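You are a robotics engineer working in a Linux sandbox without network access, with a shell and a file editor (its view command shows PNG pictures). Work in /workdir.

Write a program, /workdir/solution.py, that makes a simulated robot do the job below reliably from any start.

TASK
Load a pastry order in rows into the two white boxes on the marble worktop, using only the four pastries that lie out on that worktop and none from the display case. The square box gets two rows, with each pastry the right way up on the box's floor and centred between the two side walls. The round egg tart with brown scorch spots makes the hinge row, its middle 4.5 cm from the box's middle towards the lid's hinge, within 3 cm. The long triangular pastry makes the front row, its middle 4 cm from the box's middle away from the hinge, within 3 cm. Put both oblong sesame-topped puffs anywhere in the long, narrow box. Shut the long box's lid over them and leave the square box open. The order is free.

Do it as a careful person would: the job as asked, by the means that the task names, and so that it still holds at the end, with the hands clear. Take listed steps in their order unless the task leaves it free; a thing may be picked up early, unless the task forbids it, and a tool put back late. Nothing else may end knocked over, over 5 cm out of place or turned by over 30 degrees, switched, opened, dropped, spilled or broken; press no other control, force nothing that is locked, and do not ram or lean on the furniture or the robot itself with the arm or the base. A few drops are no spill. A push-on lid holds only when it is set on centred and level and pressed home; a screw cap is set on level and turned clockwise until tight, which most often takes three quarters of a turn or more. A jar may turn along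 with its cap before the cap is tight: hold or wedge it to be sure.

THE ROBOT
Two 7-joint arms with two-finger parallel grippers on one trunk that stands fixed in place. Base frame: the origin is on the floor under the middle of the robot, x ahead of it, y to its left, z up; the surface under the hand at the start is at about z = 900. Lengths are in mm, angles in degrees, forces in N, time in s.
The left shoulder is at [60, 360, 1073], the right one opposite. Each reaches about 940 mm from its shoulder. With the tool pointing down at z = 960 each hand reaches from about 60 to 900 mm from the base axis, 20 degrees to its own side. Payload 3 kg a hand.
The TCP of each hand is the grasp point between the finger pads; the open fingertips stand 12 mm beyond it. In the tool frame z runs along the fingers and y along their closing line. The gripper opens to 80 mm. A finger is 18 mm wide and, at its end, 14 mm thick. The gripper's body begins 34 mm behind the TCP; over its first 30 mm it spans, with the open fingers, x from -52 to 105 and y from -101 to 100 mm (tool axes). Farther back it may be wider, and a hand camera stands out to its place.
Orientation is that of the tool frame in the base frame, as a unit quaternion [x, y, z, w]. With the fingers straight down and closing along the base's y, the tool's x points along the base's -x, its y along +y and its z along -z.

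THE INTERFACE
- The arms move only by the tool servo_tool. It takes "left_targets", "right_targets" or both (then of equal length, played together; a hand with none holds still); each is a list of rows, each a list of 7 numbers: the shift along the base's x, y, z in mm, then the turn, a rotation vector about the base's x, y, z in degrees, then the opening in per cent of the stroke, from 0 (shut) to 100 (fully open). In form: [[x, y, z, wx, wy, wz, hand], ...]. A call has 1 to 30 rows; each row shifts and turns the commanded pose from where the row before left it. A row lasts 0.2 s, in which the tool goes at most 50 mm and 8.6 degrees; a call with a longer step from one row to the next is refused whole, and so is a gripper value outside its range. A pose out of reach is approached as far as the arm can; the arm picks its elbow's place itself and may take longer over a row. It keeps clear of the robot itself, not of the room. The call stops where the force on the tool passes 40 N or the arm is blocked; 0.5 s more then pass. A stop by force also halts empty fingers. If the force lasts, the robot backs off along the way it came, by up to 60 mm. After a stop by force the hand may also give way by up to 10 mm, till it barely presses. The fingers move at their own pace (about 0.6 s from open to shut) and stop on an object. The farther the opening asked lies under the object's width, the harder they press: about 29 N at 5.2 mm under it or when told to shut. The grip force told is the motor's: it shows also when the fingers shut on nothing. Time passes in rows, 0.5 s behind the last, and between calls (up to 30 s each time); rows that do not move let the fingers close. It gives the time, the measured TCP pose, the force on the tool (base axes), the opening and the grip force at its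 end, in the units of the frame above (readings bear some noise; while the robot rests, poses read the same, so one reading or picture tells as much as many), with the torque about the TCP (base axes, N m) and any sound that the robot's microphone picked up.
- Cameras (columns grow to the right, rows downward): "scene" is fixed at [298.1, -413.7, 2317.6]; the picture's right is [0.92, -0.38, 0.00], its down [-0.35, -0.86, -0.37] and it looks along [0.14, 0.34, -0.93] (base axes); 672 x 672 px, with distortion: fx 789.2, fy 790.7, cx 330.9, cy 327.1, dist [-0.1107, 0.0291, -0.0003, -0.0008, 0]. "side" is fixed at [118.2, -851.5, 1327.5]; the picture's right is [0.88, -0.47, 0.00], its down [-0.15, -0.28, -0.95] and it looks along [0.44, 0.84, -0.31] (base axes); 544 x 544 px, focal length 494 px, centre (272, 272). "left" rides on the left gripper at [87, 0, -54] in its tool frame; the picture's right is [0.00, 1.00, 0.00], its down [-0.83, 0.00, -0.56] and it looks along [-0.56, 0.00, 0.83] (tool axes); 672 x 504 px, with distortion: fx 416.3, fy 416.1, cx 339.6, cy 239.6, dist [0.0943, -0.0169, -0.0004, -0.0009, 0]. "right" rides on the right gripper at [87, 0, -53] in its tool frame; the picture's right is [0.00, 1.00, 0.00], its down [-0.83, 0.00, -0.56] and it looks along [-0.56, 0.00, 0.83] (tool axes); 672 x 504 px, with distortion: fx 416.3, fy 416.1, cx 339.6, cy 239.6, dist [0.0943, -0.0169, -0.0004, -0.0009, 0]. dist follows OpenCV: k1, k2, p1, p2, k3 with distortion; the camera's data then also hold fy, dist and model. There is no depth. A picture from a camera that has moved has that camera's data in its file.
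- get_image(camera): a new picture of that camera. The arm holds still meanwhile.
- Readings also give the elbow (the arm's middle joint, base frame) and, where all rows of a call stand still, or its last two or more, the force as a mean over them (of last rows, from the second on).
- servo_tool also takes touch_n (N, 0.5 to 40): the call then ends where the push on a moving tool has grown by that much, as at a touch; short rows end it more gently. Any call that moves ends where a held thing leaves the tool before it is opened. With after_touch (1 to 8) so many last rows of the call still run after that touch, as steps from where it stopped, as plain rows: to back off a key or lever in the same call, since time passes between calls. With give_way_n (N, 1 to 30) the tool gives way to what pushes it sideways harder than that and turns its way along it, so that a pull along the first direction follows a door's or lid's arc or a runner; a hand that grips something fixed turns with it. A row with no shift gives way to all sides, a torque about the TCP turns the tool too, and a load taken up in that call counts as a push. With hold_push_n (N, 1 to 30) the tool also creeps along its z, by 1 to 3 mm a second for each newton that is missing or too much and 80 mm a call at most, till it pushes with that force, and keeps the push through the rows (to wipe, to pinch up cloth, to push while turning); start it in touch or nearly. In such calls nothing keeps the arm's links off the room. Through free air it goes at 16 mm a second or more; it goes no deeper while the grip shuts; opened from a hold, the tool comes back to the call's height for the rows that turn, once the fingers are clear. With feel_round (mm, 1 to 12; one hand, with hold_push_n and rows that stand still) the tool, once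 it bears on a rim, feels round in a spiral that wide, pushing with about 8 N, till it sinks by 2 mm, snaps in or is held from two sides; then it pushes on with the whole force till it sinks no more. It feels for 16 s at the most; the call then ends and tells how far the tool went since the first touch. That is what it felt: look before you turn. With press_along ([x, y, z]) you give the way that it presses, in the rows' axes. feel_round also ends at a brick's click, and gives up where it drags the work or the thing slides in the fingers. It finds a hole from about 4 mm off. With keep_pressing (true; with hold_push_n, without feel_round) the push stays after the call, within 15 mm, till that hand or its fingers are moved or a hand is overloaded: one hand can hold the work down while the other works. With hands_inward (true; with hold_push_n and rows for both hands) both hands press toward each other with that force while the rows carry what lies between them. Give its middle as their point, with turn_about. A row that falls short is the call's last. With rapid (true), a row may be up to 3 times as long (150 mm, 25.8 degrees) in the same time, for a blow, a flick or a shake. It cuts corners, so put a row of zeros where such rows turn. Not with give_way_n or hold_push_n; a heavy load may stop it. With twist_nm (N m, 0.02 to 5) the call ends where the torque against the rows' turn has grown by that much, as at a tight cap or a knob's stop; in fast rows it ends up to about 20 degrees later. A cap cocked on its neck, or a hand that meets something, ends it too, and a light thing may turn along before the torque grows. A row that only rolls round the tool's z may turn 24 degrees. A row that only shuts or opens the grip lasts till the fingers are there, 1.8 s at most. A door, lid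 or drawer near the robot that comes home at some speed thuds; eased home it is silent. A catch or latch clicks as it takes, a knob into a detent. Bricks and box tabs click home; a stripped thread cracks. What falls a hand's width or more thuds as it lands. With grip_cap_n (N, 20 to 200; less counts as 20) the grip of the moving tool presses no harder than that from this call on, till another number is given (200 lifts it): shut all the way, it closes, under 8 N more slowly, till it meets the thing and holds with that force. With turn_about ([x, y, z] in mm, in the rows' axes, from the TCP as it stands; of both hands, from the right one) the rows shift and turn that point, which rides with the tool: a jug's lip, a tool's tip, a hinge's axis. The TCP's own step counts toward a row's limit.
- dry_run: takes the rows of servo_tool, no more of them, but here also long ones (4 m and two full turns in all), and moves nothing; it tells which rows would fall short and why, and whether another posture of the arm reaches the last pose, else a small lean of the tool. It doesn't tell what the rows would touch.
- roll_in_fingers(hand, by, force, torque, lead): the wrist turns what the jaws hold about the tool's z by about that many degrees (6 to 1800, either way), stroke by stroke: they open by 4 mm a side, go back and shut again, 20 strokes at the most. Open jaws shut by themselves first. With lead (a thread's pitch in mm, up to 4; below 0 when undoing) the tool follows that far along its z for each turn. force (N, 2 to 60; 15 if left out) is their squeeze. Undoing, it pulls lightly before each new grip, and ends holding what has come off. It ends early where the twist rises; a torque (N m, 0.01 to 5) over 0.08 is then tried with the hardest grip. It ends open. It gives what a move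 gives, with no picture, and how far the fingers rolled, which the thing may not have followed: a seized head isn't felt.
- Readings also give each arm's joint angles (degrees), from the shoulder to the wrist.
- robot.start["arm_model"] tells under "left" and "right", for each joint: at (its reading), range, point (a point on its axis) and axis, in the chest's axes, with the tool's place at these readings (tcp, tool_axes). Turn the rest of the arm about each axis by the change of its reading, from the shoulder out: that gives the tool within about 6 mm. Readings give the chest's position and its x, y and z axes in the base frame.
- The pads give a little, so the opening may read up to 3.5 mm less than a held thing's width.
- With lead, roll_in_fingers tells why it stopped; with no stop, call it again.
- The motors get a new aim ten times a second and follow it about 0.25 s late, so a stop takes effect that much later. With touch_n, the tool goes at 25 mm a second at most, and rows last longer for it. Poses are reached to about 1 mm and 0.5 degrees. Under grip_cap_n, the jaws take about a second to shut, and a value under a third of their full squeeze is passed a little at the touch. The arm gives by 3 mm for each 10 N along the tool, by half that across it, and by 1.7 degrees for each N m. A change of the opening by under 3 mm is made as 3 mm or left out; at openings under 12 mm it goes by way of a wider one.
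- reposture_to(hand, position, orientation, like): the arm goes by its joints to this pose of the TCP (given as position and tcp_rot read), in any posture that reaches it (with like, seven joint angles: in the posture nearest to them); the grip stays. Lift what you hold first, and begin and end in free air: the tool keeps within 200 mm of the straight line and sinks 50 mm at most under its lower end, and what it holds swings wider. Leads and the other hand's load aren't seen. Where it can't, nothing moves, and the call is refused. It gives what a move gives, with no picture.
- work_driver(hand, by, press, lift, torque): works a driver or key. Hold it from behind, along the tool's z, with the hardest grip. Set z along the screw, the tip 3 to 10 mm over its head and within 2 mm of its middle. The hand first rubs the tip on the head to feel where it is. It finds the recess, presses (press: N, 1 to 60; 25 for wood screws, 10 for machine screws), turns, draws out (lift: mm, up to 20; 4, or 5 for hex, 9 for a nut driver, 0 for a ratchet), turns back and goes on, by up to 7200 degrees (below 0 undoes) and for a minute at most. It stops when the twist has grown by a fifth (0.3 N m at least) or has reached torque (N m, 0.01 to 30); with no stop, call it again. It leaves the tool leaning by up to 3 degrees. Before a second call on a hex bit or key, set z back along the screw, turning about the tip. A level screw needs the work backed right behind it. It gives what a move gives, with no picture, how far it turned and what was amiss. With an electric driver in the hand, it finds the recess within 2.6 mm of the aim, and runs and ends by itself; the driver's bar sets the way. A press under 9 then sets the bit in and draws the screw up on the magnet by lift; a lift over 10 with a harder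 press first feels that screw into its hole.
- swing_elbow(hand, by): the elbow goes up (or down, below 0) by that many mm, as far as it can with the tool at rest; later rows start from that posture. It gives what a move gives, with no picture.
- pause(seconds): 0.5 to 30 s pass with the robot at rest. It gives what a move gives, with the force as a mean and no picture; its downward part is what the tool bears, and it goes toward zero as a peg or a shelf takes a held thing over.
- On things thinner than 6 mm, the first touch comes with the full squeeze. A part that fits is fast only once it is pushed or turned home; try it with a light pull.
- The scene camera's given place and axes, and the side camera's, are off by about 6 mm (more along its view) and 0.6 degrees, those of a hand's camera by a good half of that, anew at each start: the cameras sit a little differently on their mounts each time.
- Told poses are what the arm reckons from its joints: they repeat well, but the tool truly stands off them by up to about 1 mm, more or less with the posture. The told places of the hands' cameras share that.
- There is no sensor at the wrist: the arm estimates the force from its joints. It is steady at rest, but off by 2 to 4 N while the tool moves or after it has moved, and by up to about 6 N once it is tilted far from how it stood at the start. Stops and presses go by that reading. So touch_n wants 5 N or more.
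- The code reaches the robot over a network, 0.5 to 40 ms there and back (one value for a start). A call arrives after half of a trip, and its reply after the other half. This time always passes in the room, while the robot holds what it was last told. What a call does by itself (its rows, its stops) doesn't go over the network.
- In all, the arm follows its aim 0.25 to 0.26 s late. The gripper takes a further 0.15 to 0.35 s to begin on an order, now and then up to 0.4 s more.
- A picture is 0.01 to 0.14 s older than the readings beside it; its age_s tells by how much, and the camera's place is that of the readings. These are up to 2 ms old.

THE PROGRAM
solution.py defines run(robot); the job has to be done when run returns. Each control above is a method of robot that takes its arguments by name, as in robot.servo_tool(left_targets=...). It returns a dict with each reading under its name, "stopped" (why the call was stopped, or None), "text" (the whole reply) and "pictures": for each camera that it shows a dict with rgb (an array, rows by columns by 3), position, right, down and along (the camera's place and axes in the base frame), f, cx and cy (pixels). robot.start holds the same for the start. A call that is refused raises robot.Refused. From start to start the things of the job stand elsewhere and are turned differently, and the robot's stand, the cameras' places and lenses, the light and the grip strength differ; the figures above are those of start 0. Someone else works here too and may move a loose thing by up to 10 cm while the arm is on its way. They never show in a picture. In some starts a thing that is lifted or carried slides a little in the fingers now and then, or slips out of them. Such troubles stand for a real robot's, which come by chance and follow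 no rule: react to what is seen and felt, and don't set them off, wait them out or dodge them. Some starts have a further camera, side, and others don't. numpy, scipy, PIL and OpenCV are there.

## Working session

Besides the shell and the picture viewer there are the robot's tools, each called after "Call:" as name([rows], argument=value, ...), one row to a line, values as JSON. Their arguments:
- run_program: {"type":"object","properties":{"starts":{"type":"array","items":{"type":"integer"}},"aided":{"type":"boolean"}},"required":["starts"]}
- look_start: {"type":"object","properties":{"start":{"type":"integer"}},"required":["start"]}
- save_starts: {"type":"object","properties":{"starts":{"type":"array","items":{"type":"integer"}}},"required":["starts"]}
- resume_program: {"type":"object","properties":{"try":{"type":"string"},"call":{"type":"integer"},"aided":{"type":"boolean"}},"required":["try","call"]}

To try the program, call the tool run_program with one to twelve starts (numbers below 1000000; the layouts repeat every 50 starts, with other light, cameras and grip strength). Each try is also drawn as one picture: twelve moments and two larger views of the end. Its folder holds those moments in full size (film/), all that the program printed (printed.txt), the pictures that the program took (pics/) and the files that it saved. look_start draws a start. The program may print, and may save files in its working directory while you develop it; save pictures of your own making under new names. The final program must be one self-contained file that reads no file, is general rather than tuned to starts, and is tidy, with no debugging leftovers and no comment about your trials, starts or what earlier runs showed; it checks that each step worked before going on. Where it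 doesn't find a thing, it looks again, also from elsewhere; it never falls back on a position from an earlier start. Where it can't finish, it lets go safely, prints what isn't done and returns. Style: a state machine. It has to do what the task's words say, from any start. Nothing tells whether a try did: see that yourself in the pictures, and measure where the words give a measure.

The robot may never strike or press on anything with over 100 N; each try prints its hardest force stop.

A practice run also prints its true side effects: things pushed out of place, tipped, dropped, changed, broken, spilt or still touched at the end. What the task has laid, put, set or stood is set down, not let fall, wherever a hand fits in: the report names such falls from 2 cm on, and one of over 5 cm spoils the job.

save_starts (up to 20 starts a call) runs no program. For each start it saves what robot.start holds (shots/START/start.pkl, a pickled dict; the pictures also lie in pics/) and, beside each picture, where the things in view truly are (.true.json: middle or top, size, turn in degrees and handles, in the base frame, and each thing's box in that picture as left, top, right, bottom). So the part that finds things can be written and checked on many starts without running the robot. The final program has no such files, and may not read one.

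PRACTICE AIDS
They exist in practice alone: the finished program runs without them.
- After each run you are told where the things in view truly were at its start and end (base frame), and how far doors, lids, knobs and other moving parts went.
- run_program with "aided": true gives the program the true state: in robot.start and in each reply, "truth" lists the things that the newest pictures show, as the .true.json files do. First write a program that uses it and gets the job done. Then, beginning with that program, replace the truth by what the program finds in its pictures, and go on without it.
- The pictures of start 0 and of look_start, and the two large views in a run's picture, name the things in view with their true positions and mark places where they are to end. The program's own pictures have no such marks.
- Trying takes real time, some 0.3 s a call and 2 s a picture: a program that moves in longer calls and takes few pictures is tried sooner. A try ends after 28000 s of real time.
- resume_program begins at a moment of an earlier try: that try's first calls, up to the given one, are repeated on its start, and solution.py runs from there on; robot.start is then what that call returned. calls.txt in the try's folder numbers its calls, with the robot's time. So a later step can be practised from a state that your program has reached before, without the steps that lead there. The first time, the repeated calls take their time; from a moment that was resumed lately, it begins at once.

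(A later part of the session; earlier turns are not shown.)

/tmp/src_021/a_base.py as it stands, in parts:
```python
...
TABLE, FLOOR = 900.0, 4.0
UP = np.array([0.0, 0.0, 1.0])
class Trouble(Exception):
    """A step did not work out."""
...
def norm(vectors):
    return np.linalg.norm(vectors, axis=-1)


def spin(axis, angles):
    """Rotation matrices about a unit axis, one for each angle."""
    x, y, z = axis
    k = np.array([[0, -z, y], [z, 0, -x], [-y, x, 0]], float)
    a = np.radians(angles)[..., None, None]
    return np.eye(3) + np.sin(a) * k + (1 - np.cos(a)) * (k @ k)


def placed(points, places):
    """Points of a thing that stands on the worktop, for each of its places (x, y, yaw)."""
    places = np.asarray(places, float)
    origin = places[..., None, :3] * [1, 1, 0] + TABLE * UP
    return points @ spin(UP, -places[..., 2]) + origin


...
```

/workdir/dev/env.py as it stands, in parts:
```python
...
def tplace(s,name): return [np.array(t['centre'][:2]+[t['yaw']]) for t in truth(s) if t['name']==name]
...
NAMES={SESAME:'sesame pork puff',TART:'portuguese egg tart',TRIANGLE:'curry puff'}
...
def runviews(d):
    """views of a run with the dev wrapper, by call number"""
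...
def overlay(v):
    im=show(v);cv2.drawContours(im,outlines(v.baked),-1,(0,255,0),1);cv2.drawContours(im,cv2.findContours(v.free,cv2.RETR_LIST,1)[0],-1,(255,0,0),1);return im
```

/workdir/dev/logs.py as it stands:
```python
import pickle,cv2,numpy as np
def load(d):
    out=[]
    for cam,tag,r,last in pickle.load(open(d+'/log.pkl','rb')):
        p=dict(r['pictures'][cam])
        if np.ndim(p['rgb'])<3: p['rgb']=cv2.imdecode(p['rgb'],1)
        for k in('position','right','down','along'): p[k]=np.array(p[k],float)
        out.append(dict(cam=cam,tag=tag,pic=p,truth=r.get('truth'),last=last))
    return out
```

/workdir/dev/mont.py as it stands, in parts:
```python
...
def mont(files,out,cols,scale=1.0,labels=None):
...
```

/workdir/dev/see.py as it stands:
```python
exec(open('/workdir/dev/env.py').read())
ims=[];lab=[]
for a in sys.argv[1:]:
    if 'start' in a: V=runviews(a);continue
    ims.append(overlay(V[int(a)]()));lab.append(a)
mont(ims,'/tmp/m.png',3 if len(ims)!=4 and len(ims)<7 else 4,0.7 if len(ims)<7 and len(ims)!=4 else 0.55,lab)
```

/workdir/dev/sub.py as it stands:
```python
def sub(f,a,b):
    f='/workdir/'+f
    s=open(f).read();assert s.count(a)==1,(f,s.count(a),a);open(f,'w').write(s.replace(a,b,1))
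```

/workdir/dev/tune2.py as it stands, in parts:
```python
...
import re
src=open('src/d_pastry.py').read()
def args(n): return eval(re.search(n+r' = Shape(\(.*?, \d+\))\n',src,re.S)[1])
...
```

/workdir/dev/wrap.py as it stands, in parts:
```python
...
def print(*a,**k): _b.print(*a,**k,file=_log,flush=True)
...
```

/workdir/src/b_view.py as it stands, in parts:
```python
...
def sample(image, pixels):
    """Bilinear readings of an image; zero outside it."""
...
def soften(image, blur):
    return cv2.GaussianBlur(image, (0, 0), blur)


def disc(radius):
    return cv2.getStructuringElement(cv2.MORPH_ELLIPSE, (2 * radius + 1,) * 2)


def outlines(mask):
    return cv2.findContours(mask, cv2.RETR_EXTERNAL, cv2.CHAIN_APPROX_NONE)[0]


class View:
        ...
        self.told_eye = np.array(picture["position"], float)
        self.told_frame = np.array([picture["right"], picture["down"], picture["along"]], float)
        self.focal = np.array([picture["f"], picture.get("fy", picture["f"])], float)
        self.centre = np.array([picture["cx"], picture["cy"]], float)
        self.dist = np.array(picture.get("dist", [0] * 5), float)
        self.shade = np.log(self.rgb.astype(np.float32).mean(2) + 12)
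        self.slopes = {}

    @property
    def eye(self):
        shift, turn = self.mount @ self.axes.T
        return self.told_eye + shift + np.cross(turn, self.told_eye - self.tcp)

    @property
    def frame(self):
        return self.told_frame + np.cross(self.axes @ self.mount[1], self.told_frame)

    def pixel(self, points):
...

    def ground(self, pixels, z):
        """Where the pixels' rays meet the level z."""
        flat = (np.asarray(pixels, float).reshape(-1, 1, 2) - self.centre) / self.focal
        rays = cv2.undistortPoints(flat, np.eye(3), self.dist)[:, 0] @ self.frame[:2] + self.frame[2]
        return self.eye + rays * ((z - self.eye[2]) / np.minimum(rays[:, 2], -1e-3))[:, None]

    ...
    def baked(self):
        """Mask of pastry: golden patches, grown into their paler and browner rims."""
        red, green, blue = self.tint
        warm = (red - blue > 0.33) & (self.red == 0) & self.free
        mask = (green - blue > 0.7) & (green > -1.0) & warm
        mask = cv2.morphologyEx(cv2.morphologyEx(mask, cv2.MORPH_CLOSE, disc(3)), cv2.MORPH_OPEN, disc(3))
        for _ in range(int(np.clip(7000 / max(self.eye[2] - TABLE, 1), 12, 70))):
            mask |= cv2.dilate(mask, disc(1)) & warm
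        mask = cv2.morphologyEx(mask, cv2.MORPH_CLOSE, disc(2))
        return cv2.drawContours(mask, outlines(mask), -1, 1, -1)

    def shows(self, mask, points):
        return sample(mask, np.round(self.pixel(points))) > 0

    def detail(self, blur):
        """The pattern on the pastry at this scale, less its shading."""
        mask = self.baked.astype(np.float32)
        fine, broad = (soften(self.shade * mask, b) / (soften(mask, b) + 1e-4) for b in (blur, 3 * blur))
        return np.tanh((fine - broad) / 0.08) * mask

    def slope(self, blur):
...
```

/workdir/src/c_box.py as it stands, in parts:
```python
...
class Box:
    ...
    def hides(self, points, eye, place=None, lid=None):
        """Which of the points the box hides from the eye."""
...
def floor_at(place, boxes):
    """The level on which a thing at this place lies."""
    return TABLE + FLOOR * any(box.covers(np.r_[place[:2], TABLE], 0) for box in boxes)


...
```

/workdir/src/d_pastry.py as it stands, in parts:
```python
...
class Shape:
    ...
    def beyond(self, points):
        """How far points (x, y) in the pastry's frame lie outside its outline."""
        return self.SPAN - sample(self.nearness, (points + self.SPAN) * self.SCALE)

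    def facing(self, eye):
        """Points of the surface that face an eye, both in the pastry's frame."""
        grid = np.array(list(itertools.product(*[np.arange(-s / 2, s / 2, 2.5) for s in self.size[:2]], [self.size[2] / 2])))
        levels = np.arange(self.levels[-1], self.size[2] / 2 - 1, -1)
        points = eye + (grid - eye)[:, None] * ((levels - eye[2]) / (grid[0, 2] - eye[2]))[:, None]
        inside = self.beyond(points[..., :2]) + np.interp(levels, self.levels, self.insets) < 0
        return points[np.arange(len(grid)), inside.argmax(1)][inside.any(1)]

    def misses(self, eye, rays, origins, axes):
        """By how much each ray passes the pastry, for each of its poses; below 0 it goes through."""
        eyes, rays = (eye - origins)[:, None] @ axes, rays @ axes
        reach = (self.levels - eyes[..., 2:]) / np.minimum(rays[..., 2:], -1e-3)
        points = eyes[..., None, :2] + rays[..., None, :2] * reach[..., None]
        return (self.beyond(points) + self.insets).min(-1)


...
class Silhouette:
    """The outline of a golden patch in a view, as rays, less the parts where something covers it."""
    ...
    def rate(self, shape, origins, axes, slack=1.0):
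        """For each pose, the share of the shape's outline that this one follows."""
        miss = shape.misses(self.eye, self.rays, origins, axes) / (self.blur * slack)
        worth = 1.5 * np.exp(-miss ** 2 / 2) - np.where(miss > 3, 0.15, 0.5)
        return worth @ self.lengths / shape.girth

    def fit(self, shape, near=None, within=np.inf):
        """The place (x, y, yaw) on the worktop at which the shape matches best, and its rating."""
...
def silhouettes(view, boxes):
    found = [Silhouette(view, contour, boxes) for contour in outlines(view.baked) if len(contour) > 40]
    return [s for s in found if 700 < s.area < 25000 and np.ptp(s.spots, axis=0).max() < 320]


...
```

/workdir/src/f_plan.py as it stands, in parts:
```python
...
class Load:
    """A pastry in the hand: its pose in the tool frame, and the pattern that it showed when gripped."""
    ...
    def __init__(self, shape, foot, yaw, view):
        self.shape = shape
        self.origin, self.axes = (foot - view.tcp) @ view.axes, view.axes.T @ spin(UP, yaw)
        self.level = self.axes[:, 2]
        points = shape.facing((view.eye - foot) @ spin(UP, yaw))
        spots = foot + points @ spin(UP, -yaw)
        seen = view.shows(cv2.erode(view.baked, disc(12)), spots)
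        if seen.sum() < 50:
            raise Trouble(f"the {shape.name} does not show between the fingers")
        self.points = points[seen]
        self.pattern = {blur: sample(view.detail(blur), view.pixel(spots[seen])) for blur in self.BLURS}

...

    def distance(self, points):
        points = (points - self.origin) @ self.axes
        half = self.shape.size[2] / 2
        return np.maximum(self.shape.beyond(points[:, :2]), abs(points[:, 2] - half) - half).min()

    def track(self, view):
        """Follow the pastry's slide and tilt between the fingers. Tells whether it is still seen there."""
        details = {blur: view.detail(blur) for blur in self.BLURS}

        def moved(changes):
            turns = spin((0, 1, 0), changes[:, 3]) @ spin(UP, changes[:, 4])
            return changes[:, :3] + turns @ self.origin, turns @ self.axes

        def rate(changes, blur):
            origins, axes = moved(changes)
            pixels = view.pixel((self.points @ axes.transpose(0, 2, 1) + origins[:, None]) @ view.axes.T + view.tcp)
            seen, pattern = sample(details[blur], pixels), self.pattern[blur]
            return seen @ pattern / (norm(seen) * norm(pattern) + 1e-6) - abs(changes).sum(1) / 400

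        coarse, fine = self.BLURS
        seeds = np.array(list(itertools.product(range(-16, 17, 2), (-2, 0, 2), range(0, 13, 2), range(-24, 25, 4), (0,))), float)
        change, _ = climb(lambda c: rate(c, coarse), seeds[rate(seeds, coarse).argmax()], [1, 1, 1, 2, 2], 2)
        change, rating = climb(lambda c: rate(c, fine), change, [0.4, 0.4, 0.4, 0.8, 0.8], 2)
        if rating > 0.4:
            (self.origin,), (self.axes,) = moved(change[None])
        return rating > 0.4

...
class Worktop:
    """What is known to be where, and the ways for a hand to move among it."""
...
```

View /tmp/m.png

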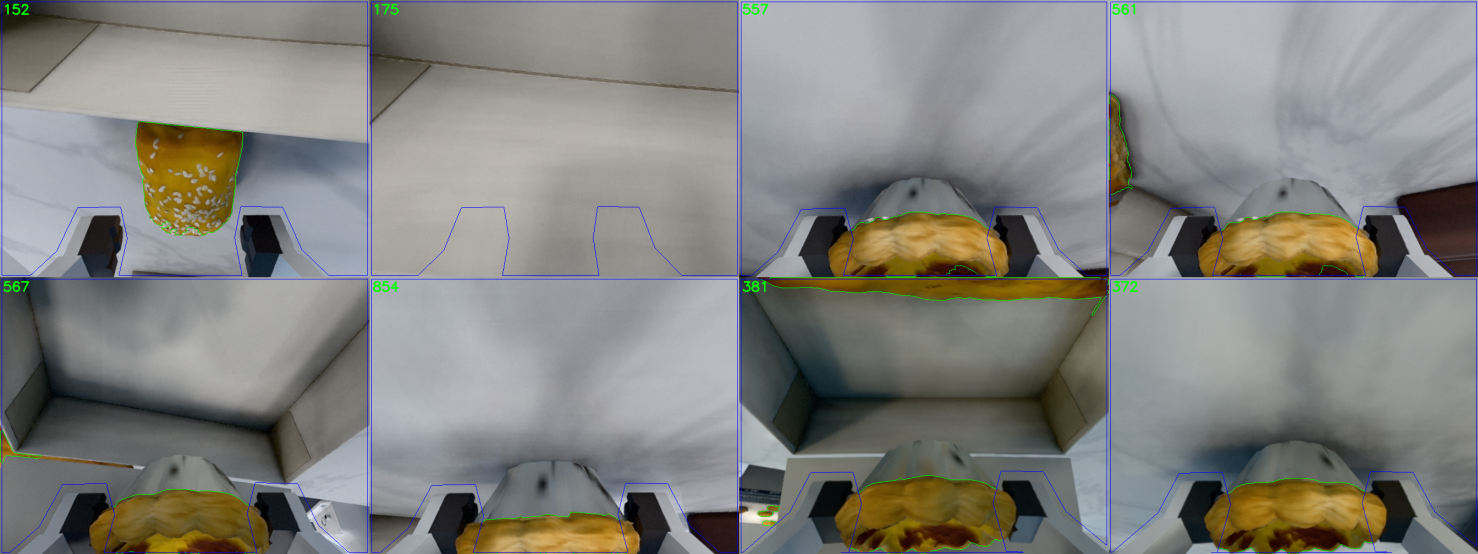

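```bash
cd /workdir && dev/lg 022_start4 356 446 | grep -v "^ >3[56]\|^ >39[89]" | cut -c1-130; grep -h in_place runs/022_*/out.txt | cut -c1-90; dev/lg 022_start34 453 465 x; dev/lg 022_start32 545 567
```

```text
 sight #358 tri True 0.95 [474.8 307.5 266.8] err [-1.2 0.5 -0.2] z 918 tilt 0
 sight #360 tri True 0.82 [475.1 307.5 267.1] err [-0.9 0.5 0.1] z 918 tilt 0
GRIP call 361 t=562
 STOP stopped in row 1 (left hand): the held thing left the tool; the commanded pose is now the
 sink #378 True 924.9 20.9 2.9
 pinch 2.50 gap 20.9
SLIDE call 382 t=582
 >383 l [431, 462, 917, -73, -18, 0] off 1.0 0.1 el 10 F [ 1.2 0.7 -0.2] gap 19.9 sq 0.1
RELEASE call 383 t=587
 >386 l [431, 462, 947, -73, -18, 0] off 0.9 0.1 el 14 F [1.3 0.1 0.3] gap 43.9 sq 0.1
 >387 l [427, 474, 985, -73, -18, 0] off 1.4 0.1 el 21 F [ 1.8 0.5 -0.1] gap 43.9 sq 0.1
LOCATE call 387 t=592
 ~389 l [439, 459, 1019, -90, -15, 0] n 1 top 1019 off 0.5 0.3 2s gap 43.9 sq 0.0
 sight #392 tri True 0.98 [476. 308.6 266.6] err [0. 1.6 0.6] z 918 tilt 0
CHOOSE call 392 t=596
 move triangular pastry DRAG left (-18, 0) cost 6.7 1.3 [476. 308.6 266.6] -> [456. 406.6 266.6] cpu 14
APPROACH call 392 t=596
 ~394 l [450, 378, 985, -73, -18, 0] n 1 top 985 off 0.3 0.1 16s gap 79.9 sq 0.0
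 sight #397 tri True 0.95 [475.7 308. 266.5] err [-0.3 1. 0.5] z 918 tilt 0
 sight #399 tri True 0.80 [475.9 307.8 266.8] err [-0.1 0.8 0.8] z 918 tilt 0
 >400 l [453, 365, 947, -73, -18, 0] off 0.4 0.3 el 1 F [2.1 0.2 1.3] gap 49.9 sq 0.0
GRIP call 400 t=618
 >401 l [453, 365, 917, -73, -18, 0] off 0.5 0.3 el 1 F [1.9 1.4 1.8] gap 49.9 sq 0.0
 >404 l [453, 365, 944, -73, -18, 0] off 0.7 0.1 el 0 F [ 1.9 0. -0.6] gap 43.9 sq 0.0
 sink #417 False 922.9 22.3 5.6
RELEASE call 417 t=634
 >420 l [453, 365, 947, -73, -18, 0] off 0.3 0.3 el 2 F [ 1.4 0.7 -0.4] gap 44.2 sq 0.2
 >421 l [450, 377, 985, -73, -18, 0] off 0.4 0.2 el 3 F [ 1.4 2.3 -0.6] gap 44.2 sq 0.1
LOCATE call 421 t=640
 ~423 l [376, 358, 1058, -30, -15, 0] n 1 top 1058 off 0.5 0.1 3s gap 44.2 sq 0.1
 sight #426 tri True 0.84 [475.8 307. 266.1] err [-1.2 3. 0.1] z 918 tilt 0
CHOOSE call 426 t=646
 move triangular pastry DRAG left (-18, 0) cost 8.9 1.3 [475.8 307. 266.1] -> [450.8 434.5 266.1] cpu 14
APPROACH call 426 t=646
 ~428 l [450, 376, 985, -74, -18, 0] n 1 top 985 off 0.6 0.2 18s gap 79.9 sq 0.2
 sight #431 tri True 0.87 [491.1 363.7 265.8] err [-0.9 0.7 0.8] z 918 tilt 0
 >432 l [450, 376, 985, -74, -18, 0] off 0.7 0.2 el 2 F [1.5 0.9 0.8] gap 49.9 sq 0.1
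CHOOSE call 432 t=667
 move triangular pastry DRAG left (0, 0) cost 2.2 0.1 [491.1 363.7 265.8] -> [460.7 426.7 265.8] cpu 12
APPROACH call 432 t=667
 ~435 l [469, 421, 987, -74, 0, 0] n 2 top 987 off 0.3 0.3 15s gap 49.9 sq 0.2
 sight #436 tri True 0.81 [491.2 363.5 265.6] err [-0.8 0.5 0.6] z 918 tilt 0
 >437 l [470, 421, 947, -74, 0, 0] off 0.8 0.4 el 0 F [1.5 0.6 1.4] gap 49.9 sq 0.1
 sight #438 tri False 0.30 [491.2 363.5 265.6] err [-0.8 0.5 0.6] z 918 tilt 0
 >439 l [470, 421, 987, -74, 0, 0] off 1.0 0.5 el 0 F [0.8 0.8 0.9] gap 49.9 sq 0.0
LOCATE call 439 t=685
 ~441 l [476, 463, 1058, -90, -15, 0] n 1 top 1058 off 0.7 0.0 3s gap 49.9 sq 0.1
 sight #444 tri True 0.90 [491.3 363.8 265.6] err [-0.7 0.8 0.6] z 918 tilt 0
CHOOSE call 444 t=690
 move triangular pastry DRAG left (0, 0) cost 4.2 0.1 [491.3 363.8 265.6] -> [461.1 426.9 265.6] cpu 13
APPROACH call 444 t=690
 ~446 l [470, 422, 987, -74, 0, 0] n 1 top 987 off 0.3 0.2 16s gap 79.9 sq 0.0
  in_place #132 True 0.41 [-0.4 -2.   0.2] err [ 1.1 -0.2 -0.5] z 901 tilt 0
  in_place #149 True 0.49 [-0.8  0.2  0.5] err [ 0.5 -0.  -0.1] z 901 tilt 0
  in_place #194 False 0.51 [-1.  -8.   0.7] err [ 1.6 -0.3  0.2] z 901 tilt 0
  in_place #334 True 0.39 [ 0.2 -0.2  0.2] err [ 0.7 -0.1  0. ] z 901 tilt 0
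  in_place #351 True 0.54 [-0.   0.2 -0.2] err [ 0.7 -0.  -0.1] z 901 tilt 0
  in_place #446 False 0.51 [ 0.8 -8.6  0.2] err [ 0.5 -0.7  0.2] z 901 tilt 0
  in_place #460 True 0.56 [-0.3  1.6  0.1] err [0.3 0.5 0.2] z 901 tilt 0
  in_place #489 True 0.32 [ 0.6 -0.3 -0.6] err [ 0.7  0.2 -0.2] z 901 tilt 0
  in_place #535 True 0.48 [-0.6 -0.2  0.3] err [0.3 0.1 0. ] z 901 tilt 0
  in_place #549 True 0.58 [2.4 0.5 0.1] err [2.  0.5 0.1] z 901 tilt 0
  in_place #163 True 0.50 [-0.6  0.2  0.4] err [0.2 0.1 0.3] z 901 tilt 0
  in_place #180 True 0.47 [-0.4 -1.4 -0.2] err [-0.  -0.8  0.2] z 901 tilt 0
  in_place #238 True 0.54 [-0.3  1.4  0.4] err [-0.3  0.1  0.5] z 901 tilt 0
  in_place #256 False 0.19 [ 7.4  1.3 -3.5] err [-0.3  0.1  0.5] z 901 tilt 0
  in_place #378 False 0.38 [15.5 -1.5  0.6] err [ 0.  -0.8  0.5] z 901 tilt 0
  in_place #459 True 0.39 [-5.5  0.  -0.3] err [-4.  -0.5  0.4] z 901 tilt 0
  in_place #473 True 0.35 [ 4.6 -0.6 -0.1] err [-0.7 -0.9  0.3] z 901 tilt 0
  in_place #491 True 0.51 [ 0.9 -0.2  0. ] err [-0.1 -1.   0.3] z 901 tilt 0
  in_place #614 True 0.47 [-0.8  0.2 -0.2] err [-0.7 -0.9  0.2] z 901 tilt 0
  in_place #628 True 0.54 [0.8 0.7 0.3] err [-0.1 -0.4  0.4] z 901 tilt 0
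  in_place #145 True 0.53 [-0.2 -0.2  0.2] err [-0.1  0.8 -0.3] z 901 tilt 0
  in_place #162 True 0.52 [ 1.  -0.   0.1] err [ 0.6  0.8 -0.2] z 901 tilt 0
  in_place #202 True 0.50 [-0.5 -1.   0.2] err [ 0.2  0.2 -0. ] z 901 tilt 0
  in_place #219 True 0.57 [ 1.1  0.6 -0.3] err [ 1.   0.6 -0.2] z 901 tilt 0
  in_place #309 True 0.40 [-0.1  1.4 -0.1] err [ 0.1 -0.1 -0.6] z 901 tilt 0
  in_place #323 True 0.49 [-1.2 -0.7 -0.1] err [-0.8 -0.6 -0.7] z 901 tilt 0
  in_place #342 True 0.57 [0.  0.  0.5] err [-0.8 -0.6 -0.3] z 901 tilt 0
  in_place #439 True 0.48 [ 1.5  0.6 -0.2] err [ 0.3 -0.2 -0.4] z 901 tilt 0
  in_place #453 True 0.50 [-0.6  0.2  0. ] err [-0.2 -0.1 -0.4] z 901 tilt 0
  in_place #126 True 0.47 [ 0.2 -0.6 -0. ] err [ 0.2 -0.9 -0.5] z 901 tilt 0
  in_place #143 True 0.58 [0.1 0.2 0. ] err [ 0.3 -0.8 -0.5] z 901 tilt 0
 in_place #453 True 0.50 [-0.6 0.2 0. ] err [-0.2 -0.1 -0.4] z 901 tilt 0
 sight #453 egg True 0.28 [691.5 97.6 208.6] err [0.5 1.6 0. ] z 919 tilt 0
CHOOSE call 453 t=568
CHECK call 453 t=568
 box #463 square box 0.50 [729.4 118.2 118.5] lid 115 changed [-0.5 -0.7 -0. ] err [-0.6 -0.8 -0.5] z 901 tilt 0 [115.0]
 sight #463 egg False 0.05 [691.1 96.9 208.5] err [0.1 0.9 0. ] z 919 tilt 0
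 sight #463 egg False 0.07 [691.1 96.9 208.5] err [0.1 0.9 0. ] z 919 tilt 0
 sight #463 egg False 0.00 [691.1 96.9 208.5] err [0.1 0.9 0. ] z 919 tilt 0
SURVEY call 463 t=579
 found [('ses', [720.0, -275.0, 357.0]), ('ses', [726.0, -204.0, 356.0]), ('tri', [764.0, 133.0, 297.0])] [array([731.7, 118.1, 118.3]), array([ 722.7, -239.2, 265.2])] 1
 sight #546 egg True 1.01 [540. 507.2 2.4] err [-0. 0.2 0. ] z 915 tilt 0
CHOOSE call 546 t=758
 move egg tart boxed left (-5, 0) cost 0.5 2.0 [540. 507.2 2.4] -> [607.4 307.3 440.3] cpu 1
APPROACH call 546 t=758
 ~548 l [537, 509, 991, -28, -5, 0] n 1 top 991 off 0.2 0.2 4s gap 80.0 sq 0.0
 sight #549 egg True 1.03 [539.5 507.3 2.4] err [-0.5 0.3 0. ] z 915 tilt 0
 >550 l [539, 507, 951, -28, -5, 0] off 0.2 0.5 el 1 F [0.2 1.6 0.5] gap 80.0 sq 0.1
 sight #551 egg True 1.09 [539.5 507. 2.4] err [-0.5 -0. 0. ] z 915 tilt 0
 >552 l [539, 507, 951, -28, -5, 0] off 0.4 0.5 el 1 F [0.4 1.7 0.6] gap 80.0 sq 0.1
GRIP call 552 t=764
 >553 l [539, 507, 921, -28, -5, 0] off 0.7 0.4 el 1 F [ 0.2 0.1 -0.2] gap 80.0 sq 0.1
 >556 l [539, 507, 948, -28, -5, 0] off 0.8 0.4 el 1 F [ 0.3 2.7 -0.4] gap 73.0 sq 0.1
 sink #566 False 935.9 64.3 1.6
RELEASE call 566 t=779
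```

```bash
cd /workdir && python dev/see.py 022_start4 360 392 438 022_start34 $(python - <<'E'
exec(open('dev/env.py').read())
V=runviews('022_start34');print(*[n for n,l in V.items() if 453<n<465])
E
) 022_start0 194 022_start32 378
```

```text
(no output)
```

View /tmp/m.png

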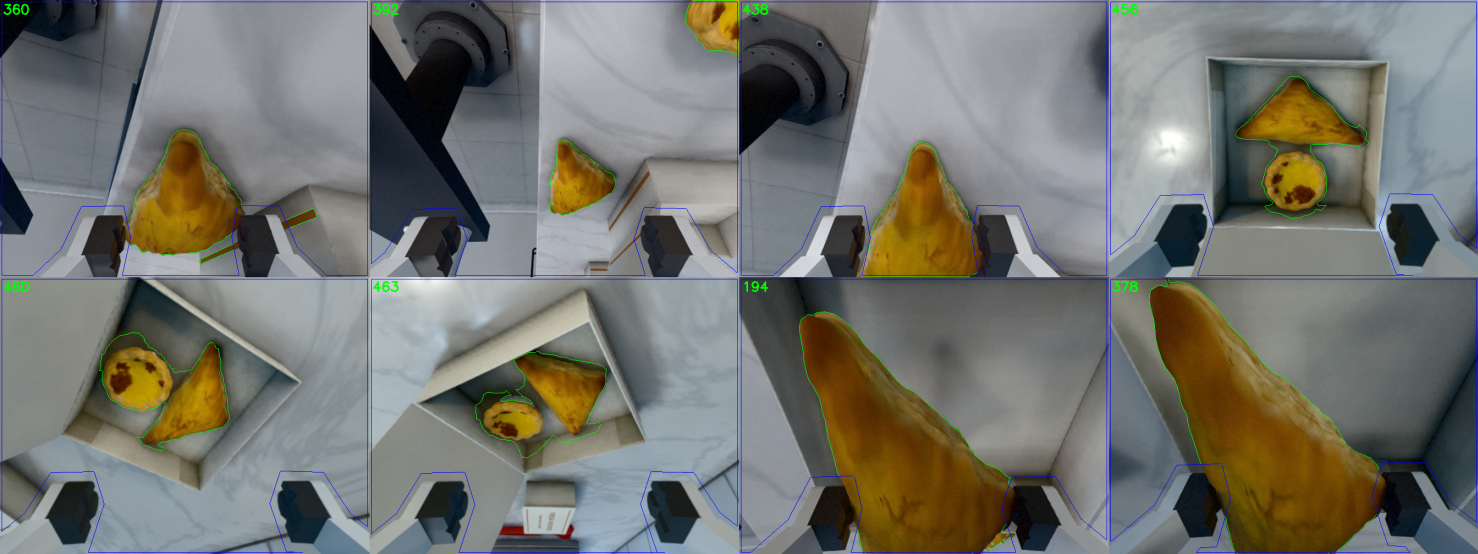

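```bash
cd /workdir && grep -h "^egg" runs/021_*/out.txt | cut -c1-150; cat > /tmp/w.py <<'E'
exec(open('/workdir/dev/env.py').read())
ims=[]
for d,n in (('022_start34',456),('022_start34',460),('022_start34',463),('022_start32',551),('022_start4',152),('022_start0',549)):
    v=runviews(d)[n]();r,g,b=v.tint
    ims.append(cv2.applyColorMap(np.uint8(np.clip(np.floor((r-b)/0.15)*0.15/1.2,0,1)*255),cv2.COLORMAP_TURBO))
    cv2.drawContours(ims[-1],outlines(v.baked),-1,(255,255,255),1)
mont(ims,'/tmp/m.png',3,0.7,['']*6)
E
python /tmp/w.py
```

```text
egg w 67 21 0 : 66.9 0/0 1/0 7/1 4/2 1/1 1/1 1/1 1/1 0/2 -0/1 | 67.2 0.7 dx 0 z15 tilt 0 | 0.8 dz -0 tilt 0
egg w 66 21 0 : 65.9 0/0 1/0 3/1 7/1 2/2 2/1 2/2 3/2 2/2 2/1 | 66.6 0.7 dx 3 z15 tilt 0 | 1.0 dz -0 tilt 0
egg w 65 21 0 : 65.0 0/0 2/1 5/1 7/2 4/3 3/3 2/2 2/2 2/2 2/2 | 65.6 1.4 dx 0 z15 tilt 0 | 1.3 dz -0 tilt 0
egg w 64 21 0 : 64.0 0/0 1/1 4/1 6/2 6/2 4/2 3/3 2/2 3/2 3/2 | 64.6 1.7 dx -1 z15 tilt 0 | 1.5 dz -0 tilt 0
egg w 65 19 0 : 65.0 0/0 2/1 4/1 6/2 3/2 2/2 2/1 3/2 2/2 2/2 | 65.6 1.4 dx 0 z15 tilt 0 | 1.1 dz -0 tilt 0
egg w 65 24 0 : 65.0 -0/0 1/1 2/1 5/2 1/2 1/2 1/2 3/2 | 65.9 1.4 dx 0 z15 tilt 0 | 1.4 dz -0 tilt 0
egg w 65 21 3 : 65.0 0/0 1/0 5/1 7/2 4/3 3/2 2/2 2/1 2/1 3/1 | 65.6 1.4 dx -1 z15 tilt 0 | 0.9 dz -0 tilt 0
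egg c 66 21 0 : | 65.3 1.0 dx 0 z15 tilt 0 | 1.4 dz -0 tilt 0
egg c 66 19 0 : | 65.6 1.2 dx 0 z15 tilt 1 | 1.3 dz -0 tilt 1
egg w 66 21 0 : 65.9 0/0 1/0 3/2 8/1 2/2 3/2 2/2 2/2 2/2 1/1 | 66.6 0.7 dx 0 z15 tilt 0 | 0.9 dz -0 tilt 0
egg w 67 21 0 : 66.9 0/0 1/1 3/1 8/2 2/1 1/1 2/1 1/2 2/2 2/1 | 67.3 1.0 dx 0 z15 tilt 0 | 0.6 dz -2 tilt 0
egg w 66 21 0 : 66.1 -0/0 2/1 4/1 7/2 2/2 3/2 3/1 2/1 2/1 2/1 | 66.5 1.1 dx -1 z15 tilt 0 | 0.7 dz -0 tilt 0
egg w 65 21 0 : 65.0 0/0 2/1 4/1 6/2 1/3 2/2 3/3 3/2 3/2 2/2 | 65.4 1.7 dx 1 z15 tilt 0 | 1.2 dz -0 tilt 0
egg w 64 21 0 : 63.8 0/0 2/1 4/2 6/2 2/3 2/2 1/2 1/2 1/2 1/2 | 64.6 1.6 dx 0 z15 tilt 0 | 1.6 dz -0 tilt 0
egg w 65 19 0 : 65.0 -0/0 2/1 5/2 9/2 3/2 2/2 2/2 3/2 2/1 1/2 | 65.4 1.4 dx 0 z16 tilt 0 | 1.2 dz -0 tilt 0
egg w 65 24 0 : 65.0 0/0 1/1 5/1 6/2 2/2 0/2 0/2 1/2 | 65.7 1.6 dx 1 z15 tilt 0 | 1.4 dz -0 tilt 0
egg w 65 21 3 : 65.0 0/0 2/1 5/2 7/2 3/3 3/2 2/1 3/2 3/2 3/2 | 65.4 1.4 dx 0 z15 tilt 0 | 1.2 dz -0 tilt 0
egg c 66 21 0 : | 66.1 0.8 dx 0 z15 tilt 0 | 0.9 dz -0 tilt 0
egg c 66 19 0 : | 66.1 0.8 dx 0 z15 tilt 0 | 0.7 dz -0 tilt 0
egg w 66 21 0 : 66.1 0/0 1/0 3/0 6/2 6/2 4/2 4/2 4/2 3/2 5/2 | 66.5 1.5 dx 1 z15 tilt 0 | 1.1 dz -0 tilt 0
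```

View /tmp/m.png

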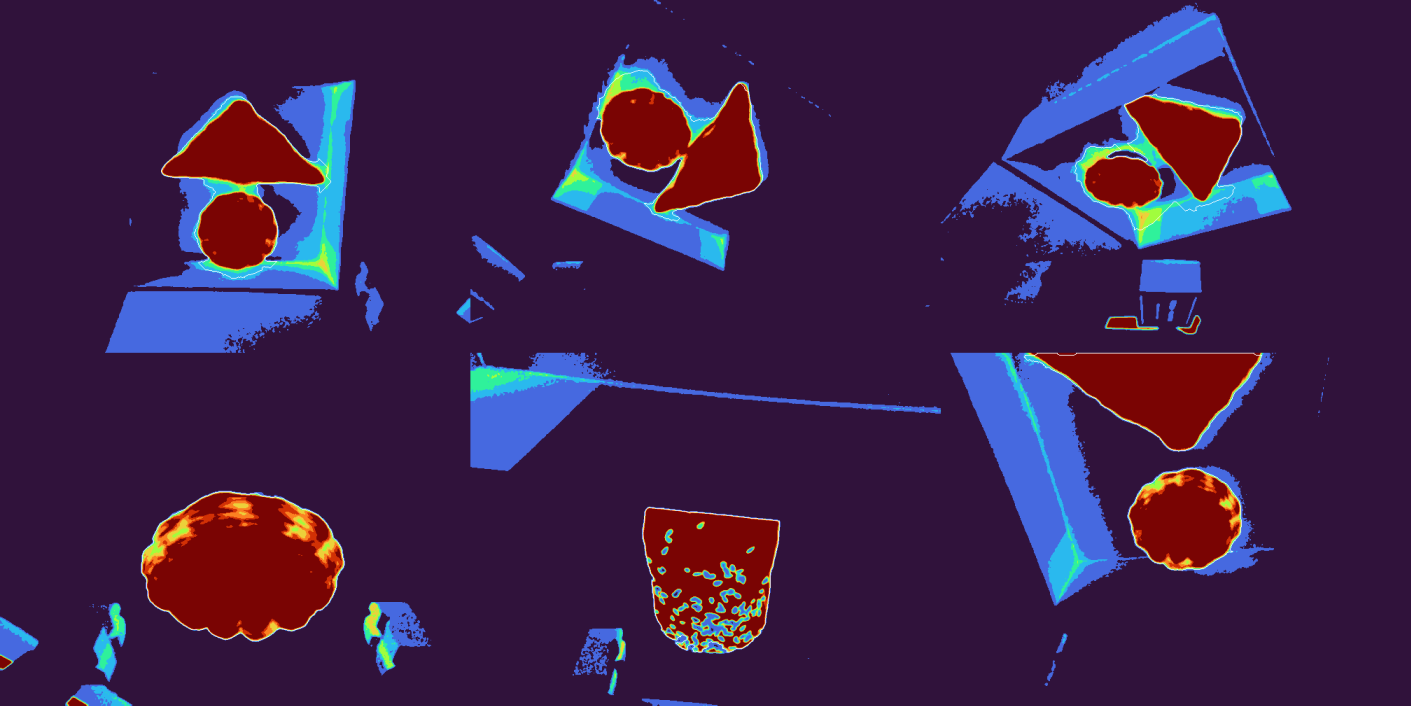

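```bash
cd /workdir && export OMP_NUM_THREADS=1 OPENBLAS_NUM_THREADS=1 && cat > dev/t_sight.py <<'E'
"""rating and error of Silhouette.fit near the truth on logged views: python dev/t_sight.py RUN.."""
exec(open('/workdir/dev/env.py').read())
def tw(v,s):
    w=Worktop()
    for b,n in zip(w.boxes,('four-tart box','long puff box')):
        T=[t for t in v.truth if t['name']==n]
        b.place=np.array([*T[0].get('centre',T[0].get('top'))[:2],T[0]['yaw']],float) if T else tplace(s,n)[0]
        b.lid=([t['now'] for t in v.truth if t['name']==n+' lid']+[b.lid])[0]
    return w
if __name__=='__main__':
  R={}
  for d in sys.argv[1:]:
    s=int(d.split('start')[1])%50
    for n,l in runviews(d).items():
        if l.tag not in('locate','check','approach','measure') or n>640: continue
        v=l();w=tw(v,s);S=silhouettes(v,w.boxes)
        for k,name in NAMES.items():
            for t in v.truth:
                if t['name']!=name or t.get('tilt',0)>5: continue
                p=np.array([*t['centre'][:2],t['yaw']],float);sk=placed(k.skin,p)
                if (v.shows(v.free,sk)&~w.hides(sk,v.eye)).mean()<0.6: continue
                f=max([x.fit(k,p,25) for x in S]+[(None,0)],key=lambda f:f[1])
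                R.setdefault((k.name[:3],floor_at(p,w.boxes)>901),[]).append((f[1],norm((f[0]-p)[:2]) if f[0] is not None else 99,d,n))
  for k,r in sorted(R.items()):
    a=np.array([x[:2] for x in r]);print(k,len(r),'rating',np.percentile(a[:,0],[0,5,25,50]),'err',np.percentile(a[a[:,0]>0.35,1],[50,90,100]),[(x[2][-2:],x[3],round(x[0],2)) for x in sorted(r)[:3]])
E
RUNS="022_start34 022_start0 022_start32 020_start15 020_start11"
python dev/t_sight.py $RUNS > /tmp/s0.txt 2>&1 &
sleep 3
python - <<'E'
import sys;sys.path.insert(0,'/workdir/dev')
from sub import sub
sub('src/b_view.py','''        """Mask of pastry: golden patches, grown into their paler and browner rims."""''','''        """Mask of pastry: golden patches, grown into their paler and browner rims but not into warm shadows."""''')
sub('src/b_view.py','warm = (red - blue > 0.33) &','warm = (red - blue > np.clip(0.55 - 0.8 * red, 0.35, 0.85)) &')
sub('src/d_pastry.py','''        miss = shape.misses(self.eye, self.rays, origins, axes) / (self.blur * slack)
        worth = 1.5 * np.exp(-miss ** 2 / 2) - np.where(miss > 3, 0.15, 0.5)
''','''        miss, blur = shape.misses(self.eye, self.rays, origins, axes), self.blur * slack
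        worth = 1.5 * np.exp(-(miss / blur) ** 2 / 2) - np.where(miss > 3 * blur, 0.15 * (miss < 30), 0.5)
''')
E
python dev/t_sight.py $RUNS > /tmp/s1.txt 2>&1; wait; cat /tmp/s0.txt; echo; cat /tmp/s1.txt
```

```text
('egg', False) 24 rating [0.43 0.68 0.93 1.01] err [0.63 2.96 7.3 ] [('32', 416, 0.43), ('32', 500, 0.66), ('t0', 220, 0.77)]
('egg', True) 25 rating [0.   0.   0.18 0.43] err [1.21 2.39 2.81] [('34', 463, 0), ('34', 525, 0), ('34', 597, 0)]
('ses', False) 70 rating [0.32 0.57 0.91 0.97] err [1.77 3.27 5.07] [('t0', 99, 0.32), ('34', 100, 0.5), ('32', 76, 0.54)]
('ses', True) 28 rating [0.06 0.16 0.23 0.35] err [1.72 3.82 5.62] [('32', 256, 0.06), ('32', 264, 0.15), ('32', 272, 0.16)]
('tri', False) 32 rating [0.48 0.52 0.74 0.85] err [ 0.78  3.02 16.2 ] [('t0', 230, 0.48), ('34', 77, 0.51), ('32', 66, 0.54)]
('tri', True) 39 rating [0.36 0.4  0.49 0.61] err [1.23 3.36 7.48] [('34', 463, 0.36), ('32', 635, 0.39), ('34', 525, 0.41)]

('egg', False) 24 rating [0.41 0.65 0.83 0.97] err [0.69 3.51 8.2 ] [('32', 416, 0.41), ('32', 500, 0.64), ('t0', 220, 0.66)]
('egg', True) 25 rating [0.6  0.71 0.83 0.93] err [1.36 1.91 2.22] [('34', 463, 0.6), ('11', 374, 0.7), ('34', 607, 0.73)]
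('ses', False) 70 rating [0.22 0.53 0.76 0.89] err [1.79 5.24 6.62] [('t0', 99, 0.22), ('34', 100, 0.43), ('32', 76, 0.47)]
('ses', True) 28 rating [0.69 0.76 0.84 0.87] err [1.37 2.46 3.42] [('15', 526, 0.69), ('15', 526, 0.74), ('32', 268, 0.79)]
('tri', False) 32 rating [0.47 0.5  0.67 0.78] err [ 1.03  4.47 31.38] [('34', 77, 0.47), ('t0', 230, 0.47), ('32', 66, 0.52)]
('tri', True) 39 rating [0.45 0.5  0.66 0.74] err [0.85 1.84 2.59] [('11', 313, 0.45), ('t0', 478, 0.47), ('t0', 476, 0.5)]
```

```bash
cd /workdir && export OMP_NUM_THREADS=1 OPENBLAS_NUM_THREADS=1 && python - <<'E'
import sys;sys.path.insert(0,'/workdir/dev')
from sub import sub
sub('src/b_view.py','''        mask = cv2.morphologyEx(mask, cv2.MORPH_CLOSE, disc(2))
''','''        mask = cv2.morphologyEx(cv2.dilate(mask, disc(1)) & (red - blue > 0.35), cv2.MORPH_CLOSE, disc(2))
''')
E
RUNS="022_start34 022_start0 022_start32 020_start15 020_start11"
python dev/t_sight.py $RUNS > /tmp/s0.txt 2>&1 &
sleep 3
sed -i 's/np.clip(0.55 - 0.8 \* red, 0.35, 0.85)/np.clip(0.4 - 0.8 * red, 0.35, 0.8)/' src/b_view.py
python dev/t_sight.py $RUNS > /tmp/s1.txt 2>&1; wait; cat /tmp/s0.txt; echo; cat /tmp/s1.txt
```

```text
('egg', False) 24 rating [0.42 0.67 0.92 1.  ] err [0.63 3.15 8.09] [('32', 416, 0.42), ('32', 500, 0.65), ('t0', 220, 0.76)]
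('egg', True) 25 rating [0.59 0.64 0.77 0.84] err [1.48 2.08 2.45] [('34', 463, 0.59), ('34', 607, 0.64), ('34', 535, 0.64)]
('ses', False) 70 rating [0.24 0.55 0.85 0.94] err [1.78 4.52 6.25] [('t0', 99, 0.24), ('34', 100, 0.48), ('32', 76, 0.52)]
('ses', True) 28 rating [0.73 0.75 0.82 0.88] err [1.32 2.23 2.77] [('32', 268, 0.73), ('15', 526, 0.75), ('15', 526, 0.75)]
('tri', False) 32 rating [0.49 0.52 0.7  0.8 ] err [ 0.87  4.32 21.26] [('34', 77, 0.49), ('t0', 230, 0.51), ('32', 66, 0.53)]
('tri', True) 39 rating [0.46 0.5  0.71 0.79] err [0.87 1.89 2.08] [('11', 313, 0.46), ('t0', 478, 0.47), ('t0', 476, 0.51)]

('egg', False) 24 rating [0.43 0.67 0.92 1.01] err [0.64 3.   7.47] [('32', 416, 0.43), ('32', 500, 0.65), ('t0', 220, 0.76)]
('egg', True) 25 rating [0.56 0.6  0.73 0.83] err [1.36 2.07 2.2 ] [('34', 463, 0.56), ('34', 535, 0.59), ('34', 607, 0.6)]
('ses', False) 70 rating [0.27 0.56 0.88 0.96] err [1.67 3.97 5.86] [('t0', 99, 0.27), ('34', 100, 0.48), ('32', 76, 0.52)]
('ses', True) 28 rating [0.71 0.74 0.79 0.82] err [1.23 2.24 2.82] [('32', 286, 0.71), ('32', 268, 0.73), ('15', 526, 0.76)]
('tri', False) 32 rating [0.5  0.52 0.71 0.83] err [ 0.76  4.02 19.62] [('34', 77, 0.5), ('t0', 230, 0.52), ('32', 66, 0.53)]
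('tri', True) 39 rating [0.46 0.5  0.72 0.79] err [0.94 1.82 2.2 ] [('11', 313, 0.46), ('t0', 478, 0.47), ('t0', 476, 0.51)]
```

```bash
cd /workdir && export OMP_NUM_THREADS=1 OPENBLAS_NUM_THREADS=1 && python - <<'E'
import sys;sys.path.insert(0,'/workdir/dev')
from sub import sub
f='src/b_view.py'
sub(f,'''    def ground(self, pixels, z):
        """Where the pixels' rays meet the level z."""
        flat = (np.asarray(pixels, float).reshape(-1, 1, 2) - self.centre) / self.focal
        rays = cv2.undistortPoints(flat, np.eye(3), self.dist)[:, 0] @ self.frame[:2] + self.frame[2]
''','''    def rays(self, pixels):
        flat = (np.asarray(pixels, float).reshape(-1, 1, 2) - self.centre) / self.focal
        return cv2.undistortPoints(flat, np.eye(3), self.dist)[:, 0] @ self.frame[:2] + self.frame[2]

    def ground(self, pixels, z):
        """Where the pixels' rays meet the level z."""
        rays = self.rays(pixels)
''')
sub(f,'''        """The pattern on the pastry at this scale, less its shading."""''','''        """The pastry's outline and the pattern on it at this scale, less its shading."""''')
sub(f,'''        return np.tanh((fine - broad) / 0.08) * mask
''','''        return np.tanh((fine - broad) / 0.08) * mask + 5 * (soften(mask, blur) - soften(mask, 3 * blur))
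''')
f='src/d_pastry.py'
s=open(f).read();a=s.index('    def facing(');b=s.index('    def misses(')
s=s[:a]+'''    def distance(self, points):
        """Roughly how far points (x, y, z) in the pastry's frame lie outside it."""
        z, half = points[..., 2], self.size[2] / 2
        return np.maximum(self.beyond(points[..., :2]) + np.interp(z, self.levels, self.insets), abs(z - half) - half)

'''+s[b:];open(f,'w').write(s)
f='src/f_plan.py'
s=open(f).read();a=s.index('        points = shape.facing(');b=s.index('    @property\n    def tilt')
s=s[:a]+'''        pixels = np.argwhere((cv2.dilate(view.baked, disc(14)) & cv2.erode(view.free, disc(12)))[::8, ::8])[:, ::-1] * 8
        if len(pixels) < 50:
            raise Trouble(f"the {shape.name} does not show between the fingers")
        points = (view.eye - foot + view.rays(pixels)[:, None] * np.arange(25, 170)[:, None]) @ spin(UP, yaw)
        distances = np.maximum(shape.distance(points), 0)
        near = distances.min(1) < 8
        self.points = points[near, distances[near].argmin(1)]
        self.pattern = {blur: sample(view.detail(blur), pixels[near]) for blur in self.BLURS}

'''+s[b:]
a=s.index('        points = (points - self.origin) @ self.axes\n');b=s.index('    def track(')
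s=s[:a]+'''        return self.shape.distance((points - self.origin) @ self.axes).min()

'''+s[b:];open(f,'w').write(s)
E
cat > dev/t_track.py <<'E'
exec(open('/workdir/dev/t_sight.py').read().split("if __name__")[0])
for d in sys.argv[1:]:
    s=int(d.split('start')[1])%50;L=None;o=[]
    def near(v): return min(((k,t) for k,name in NAMES.items() for t in v.truth if t['name']==name),key=lambda kt:math.dist(kt[1]['centre'],v.tcp),default=(None,None))
    for n,l in runviews(d).items():
        if l.tag not in('grip','carry','set_down'): continue
        v=l();k,t=near(v)
        if k is None: continue
        if l.tag=='grip':
            try: L=Load(k,np.r_[t['centre'][:2],TABLE],t['yaw'],v);o.append(f'\n{d[4:]} {n} {k.name[:3]} {len(L.points)}:')
            except Trouble: L=None
        elif L:
            global_c=climb
            def climb(*a,f=global_c):
                global RT;r=f(*a);RT=r[1];return r
            L.track(v);climb=global_c
            c=v.tcp+v.axes@(L.origin+L.axes@(k.size[2]/2*UP));A=v.axes@L.axes
            o.append(f"{RT:.2f} e{norm((c-t['centre'])[:2]):.0f},{c[2]-t['centre'][2]:.0f} t{np.degrees(np.arccos(min(1,A[2,2]))):.0f}/{t.get('tilt',0):.0f} |")
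    print(*o,end='')
E
python dev/t_track.py 022_start4 022_start34 022_start0 > /tmp/s0.txt 2>&1 & python dev/t_track.py 022_start32 020_start11 020_start0 > /tmp/s1.txt 2>&1; wait; cat /tmp/s0.txt /tmp/s1.txt
```

```text
start4 118 ses 595: 0.97 e1,-1 t0/0 | 0.93 e1,-0 t0/0 | 0.87 e1,-2 t1/0 | 0.66 e1,-2 t2/0 | 
start4 557 egg 409: 0.99 e1,0 t0/0 | 0.96 e1,0 t0/0 | 0.65 e1,1 t1/0 | 
start4 616 egg 418: 0.95 e1,-0 t0/0 | 0.93 e0,0 t0/0 | 0.69 e1,1 t1/0 | 
start4 675 egg 361: 0.96 e0,0 t0/0 | 0.95 e0,-0 t0/0 | 0.60 e2,1 t1/0 | 
start4 735 egg 413: 0.98 e1,1 t0/0 | 0.96 e0,1 t0/0 | 0.62 e1,0 t1/0 | 
start4 794 egg 359: 0.97 e1,-0 t0/0 | 0.95 e1,0 t0/0 | 0.62 e1,1 t0/0 | 
start4 854 egg 266:
start34 137 ses 744: 0.96 e0,-0 t0/0 | 0.92 e1,-1 t1/0 | 0.86 e0,-0 t1/0 | 0.77 e1,0 t0/0 | 
start34 194 ses 726: 0.98 e1,-0 t0/0 | 0.95 e0,-1 t0/0 | 0.94 e1,-0 t0/0 | 0.69 e1,-1 t1/0 | 
start34 300 tri 1290: 0.88 e0,0 t0/0 | 0.79 e1,-0 t0/0 | 0.65 e1,0 t0/0 | 0.78 e0,1 t0/0 | 
start34 372 egg 491: 0.96 e1,1 t0/1 | 0.92 e1,0 t0/1 | 0.77 e1,0 t0/1 | 
start34 430 egg 469: 0.96 e0,0 t0/0 | 0.92 e1,0 t0/0 | 0.75 e1,0 t0/0 | 0.80 e1,1 t1/0 |
start0 124 ses 689: 0.96 e1,-0 t1/0 | 0.85 e1,-1 t0/0 | 0.84 e1,0 t0/0 | 0.62 e3,1 t1/0 | 
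start0 185 tri 1530: 0.97 e0,-0 t0/0 | 0.93 e0,-0 t0/0 | 0.88 e0,-0 t0/0 | 
start0 264 ses 724: 0.98 e0,-1 t0/0 | 0.94 e0,0 t1/1 | 0.94 e1,-0 t0/1 | 0.94 e1,-1 t1/1 | 
start0 326 ses 655: 0.97 e0,-0 t0/0 | 0.93 e1,0 t0/0 | 0.89 e1,-1 t0/0 | 0.77 e0,-1 t0/0 | 
start0 437 tri 1552: 0.97 e1,0 t0/0 | 0.93 e0,1 t0/0 | 0.93 e0,-0 t0/0 | 0.94 e0,-0 t0/0 | 
start0 527 egg 604: 0.95 e0,1 t0/0 | 0.96 e1,0 t0/0 | 0.89 e0,0 t0/0 | 0.87 e0,-0 t0/0 |
start32 151 ses 727: 0.98 e0,-0 t0/0 | 0.95 e0,0 t0/0 | 0.72 e0,-1 t0/0 | 0.59 e0,0 t0/0 | 
start32 226 ses 825: 0.97 e0,0 t0/0 | 0.94 e1,0 t0/0 | 0.72 e2,-0 t2/3 | 0.58 e1,0 t2/3 | 
start32 366 tri 1764: 0.96 e1,-1 t0/0 | 0.94 e1,-1 t0/0 | 0.81 e1,-1 t0/0 | 
start32 445 tri 1752: 0.95 e1,0 t0/0 | 0.83 e1,-0 t0/1 | 0.86 e1,-1 t1/1 | 0.88 e1,-1 t1/2 | 
start32 523 egg 980: 0.98 e1,1 t0/0 | 0.96 e0,-0 t0/0 | 0.93 e0,0 t0/0 | 0.95 e0,0 t0/0 | 
start32 603 egg 696: 0.98 e0,1 t0/0 | 0.97 e0,-0 t0/0 | 0.84 e1,0 t0/0 | 0.85 e0,1 t0/0 |
start11 116 ses 673: 0.83 e1,-0 t0/0 | 0.84 e1,-0 t0/0 | 0.57 e1,-1 t1/0 | 
start11 164 ses 701: 0.92 e0,-0 t0/0 | 0.54 e0,-0 t0/0 | 0.74 e1,-1 t1/0 | 
start11 250 tri 1533: 0.97 e0,0 t0/0 | 0.08 e1,70 t0/0 | 
start11 285 tri 1745: 0.95 e0,-0 t0/0 | 0.77 e1,-1 t1/0 | 0.46 e3,0 t6/0 | 
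start11 345 egg 702: 0.98 e0,-0 t0/0 | 0.95 e0,0 t0/0 | 0.87 e1,-0 t0/0 |
start0 119 ses 611: 0.94 e1,-0 t1/1 | 0.92 e0,-0 t1/1 | 0.85 e1,1 t1/2 | 
start0 169 ses 680: 0.95 e1,-1 t0/0 | 0.90 e1,0 t0/0 | 0.86 e0,-0 t0/0 | 
start0 257 tri 1281: 0.66 e6,6 t1/0 | 0.29 e7,60 t1/0 | 
start0 280 tri 1512: 0.96 e0,-0 t0/0 | 0.93 e1,0 t0/0 | 0.93 e0,1 t0/0 | 
start0 349 egg 660: 0.72 e1,2 t1/0 | 
start0 376 egg 684: 0.77 e3,3 t1/0 | 
start0 402 egg 618: 0.65 e1,2 t2/0 | 
start0 429 egg 638: 0.88 e3,2 t1/0 | 0.89 e4,1 t1/0 | 0.83 e3,2 t1/0 |
```

```bash
cd /workdir && cat > /tmp/w.py <<'E'
exec(open('/workdir/dev/env.py').read())
ims=[]
for d,n,k in (('022_start32',226,4),('020_start11',285,3),('022_start0',124,4),('020_start11',164,2)):
    V=runviews(d);K=list(V)
    for m in (n,K[K.index(n)+k]): ims.append(overlay(V[m]()))
mont(ims,'/tmp/m.png',4,0.5,['']*8)
E
python /tmp/w.py
```

```text
(no output)
```

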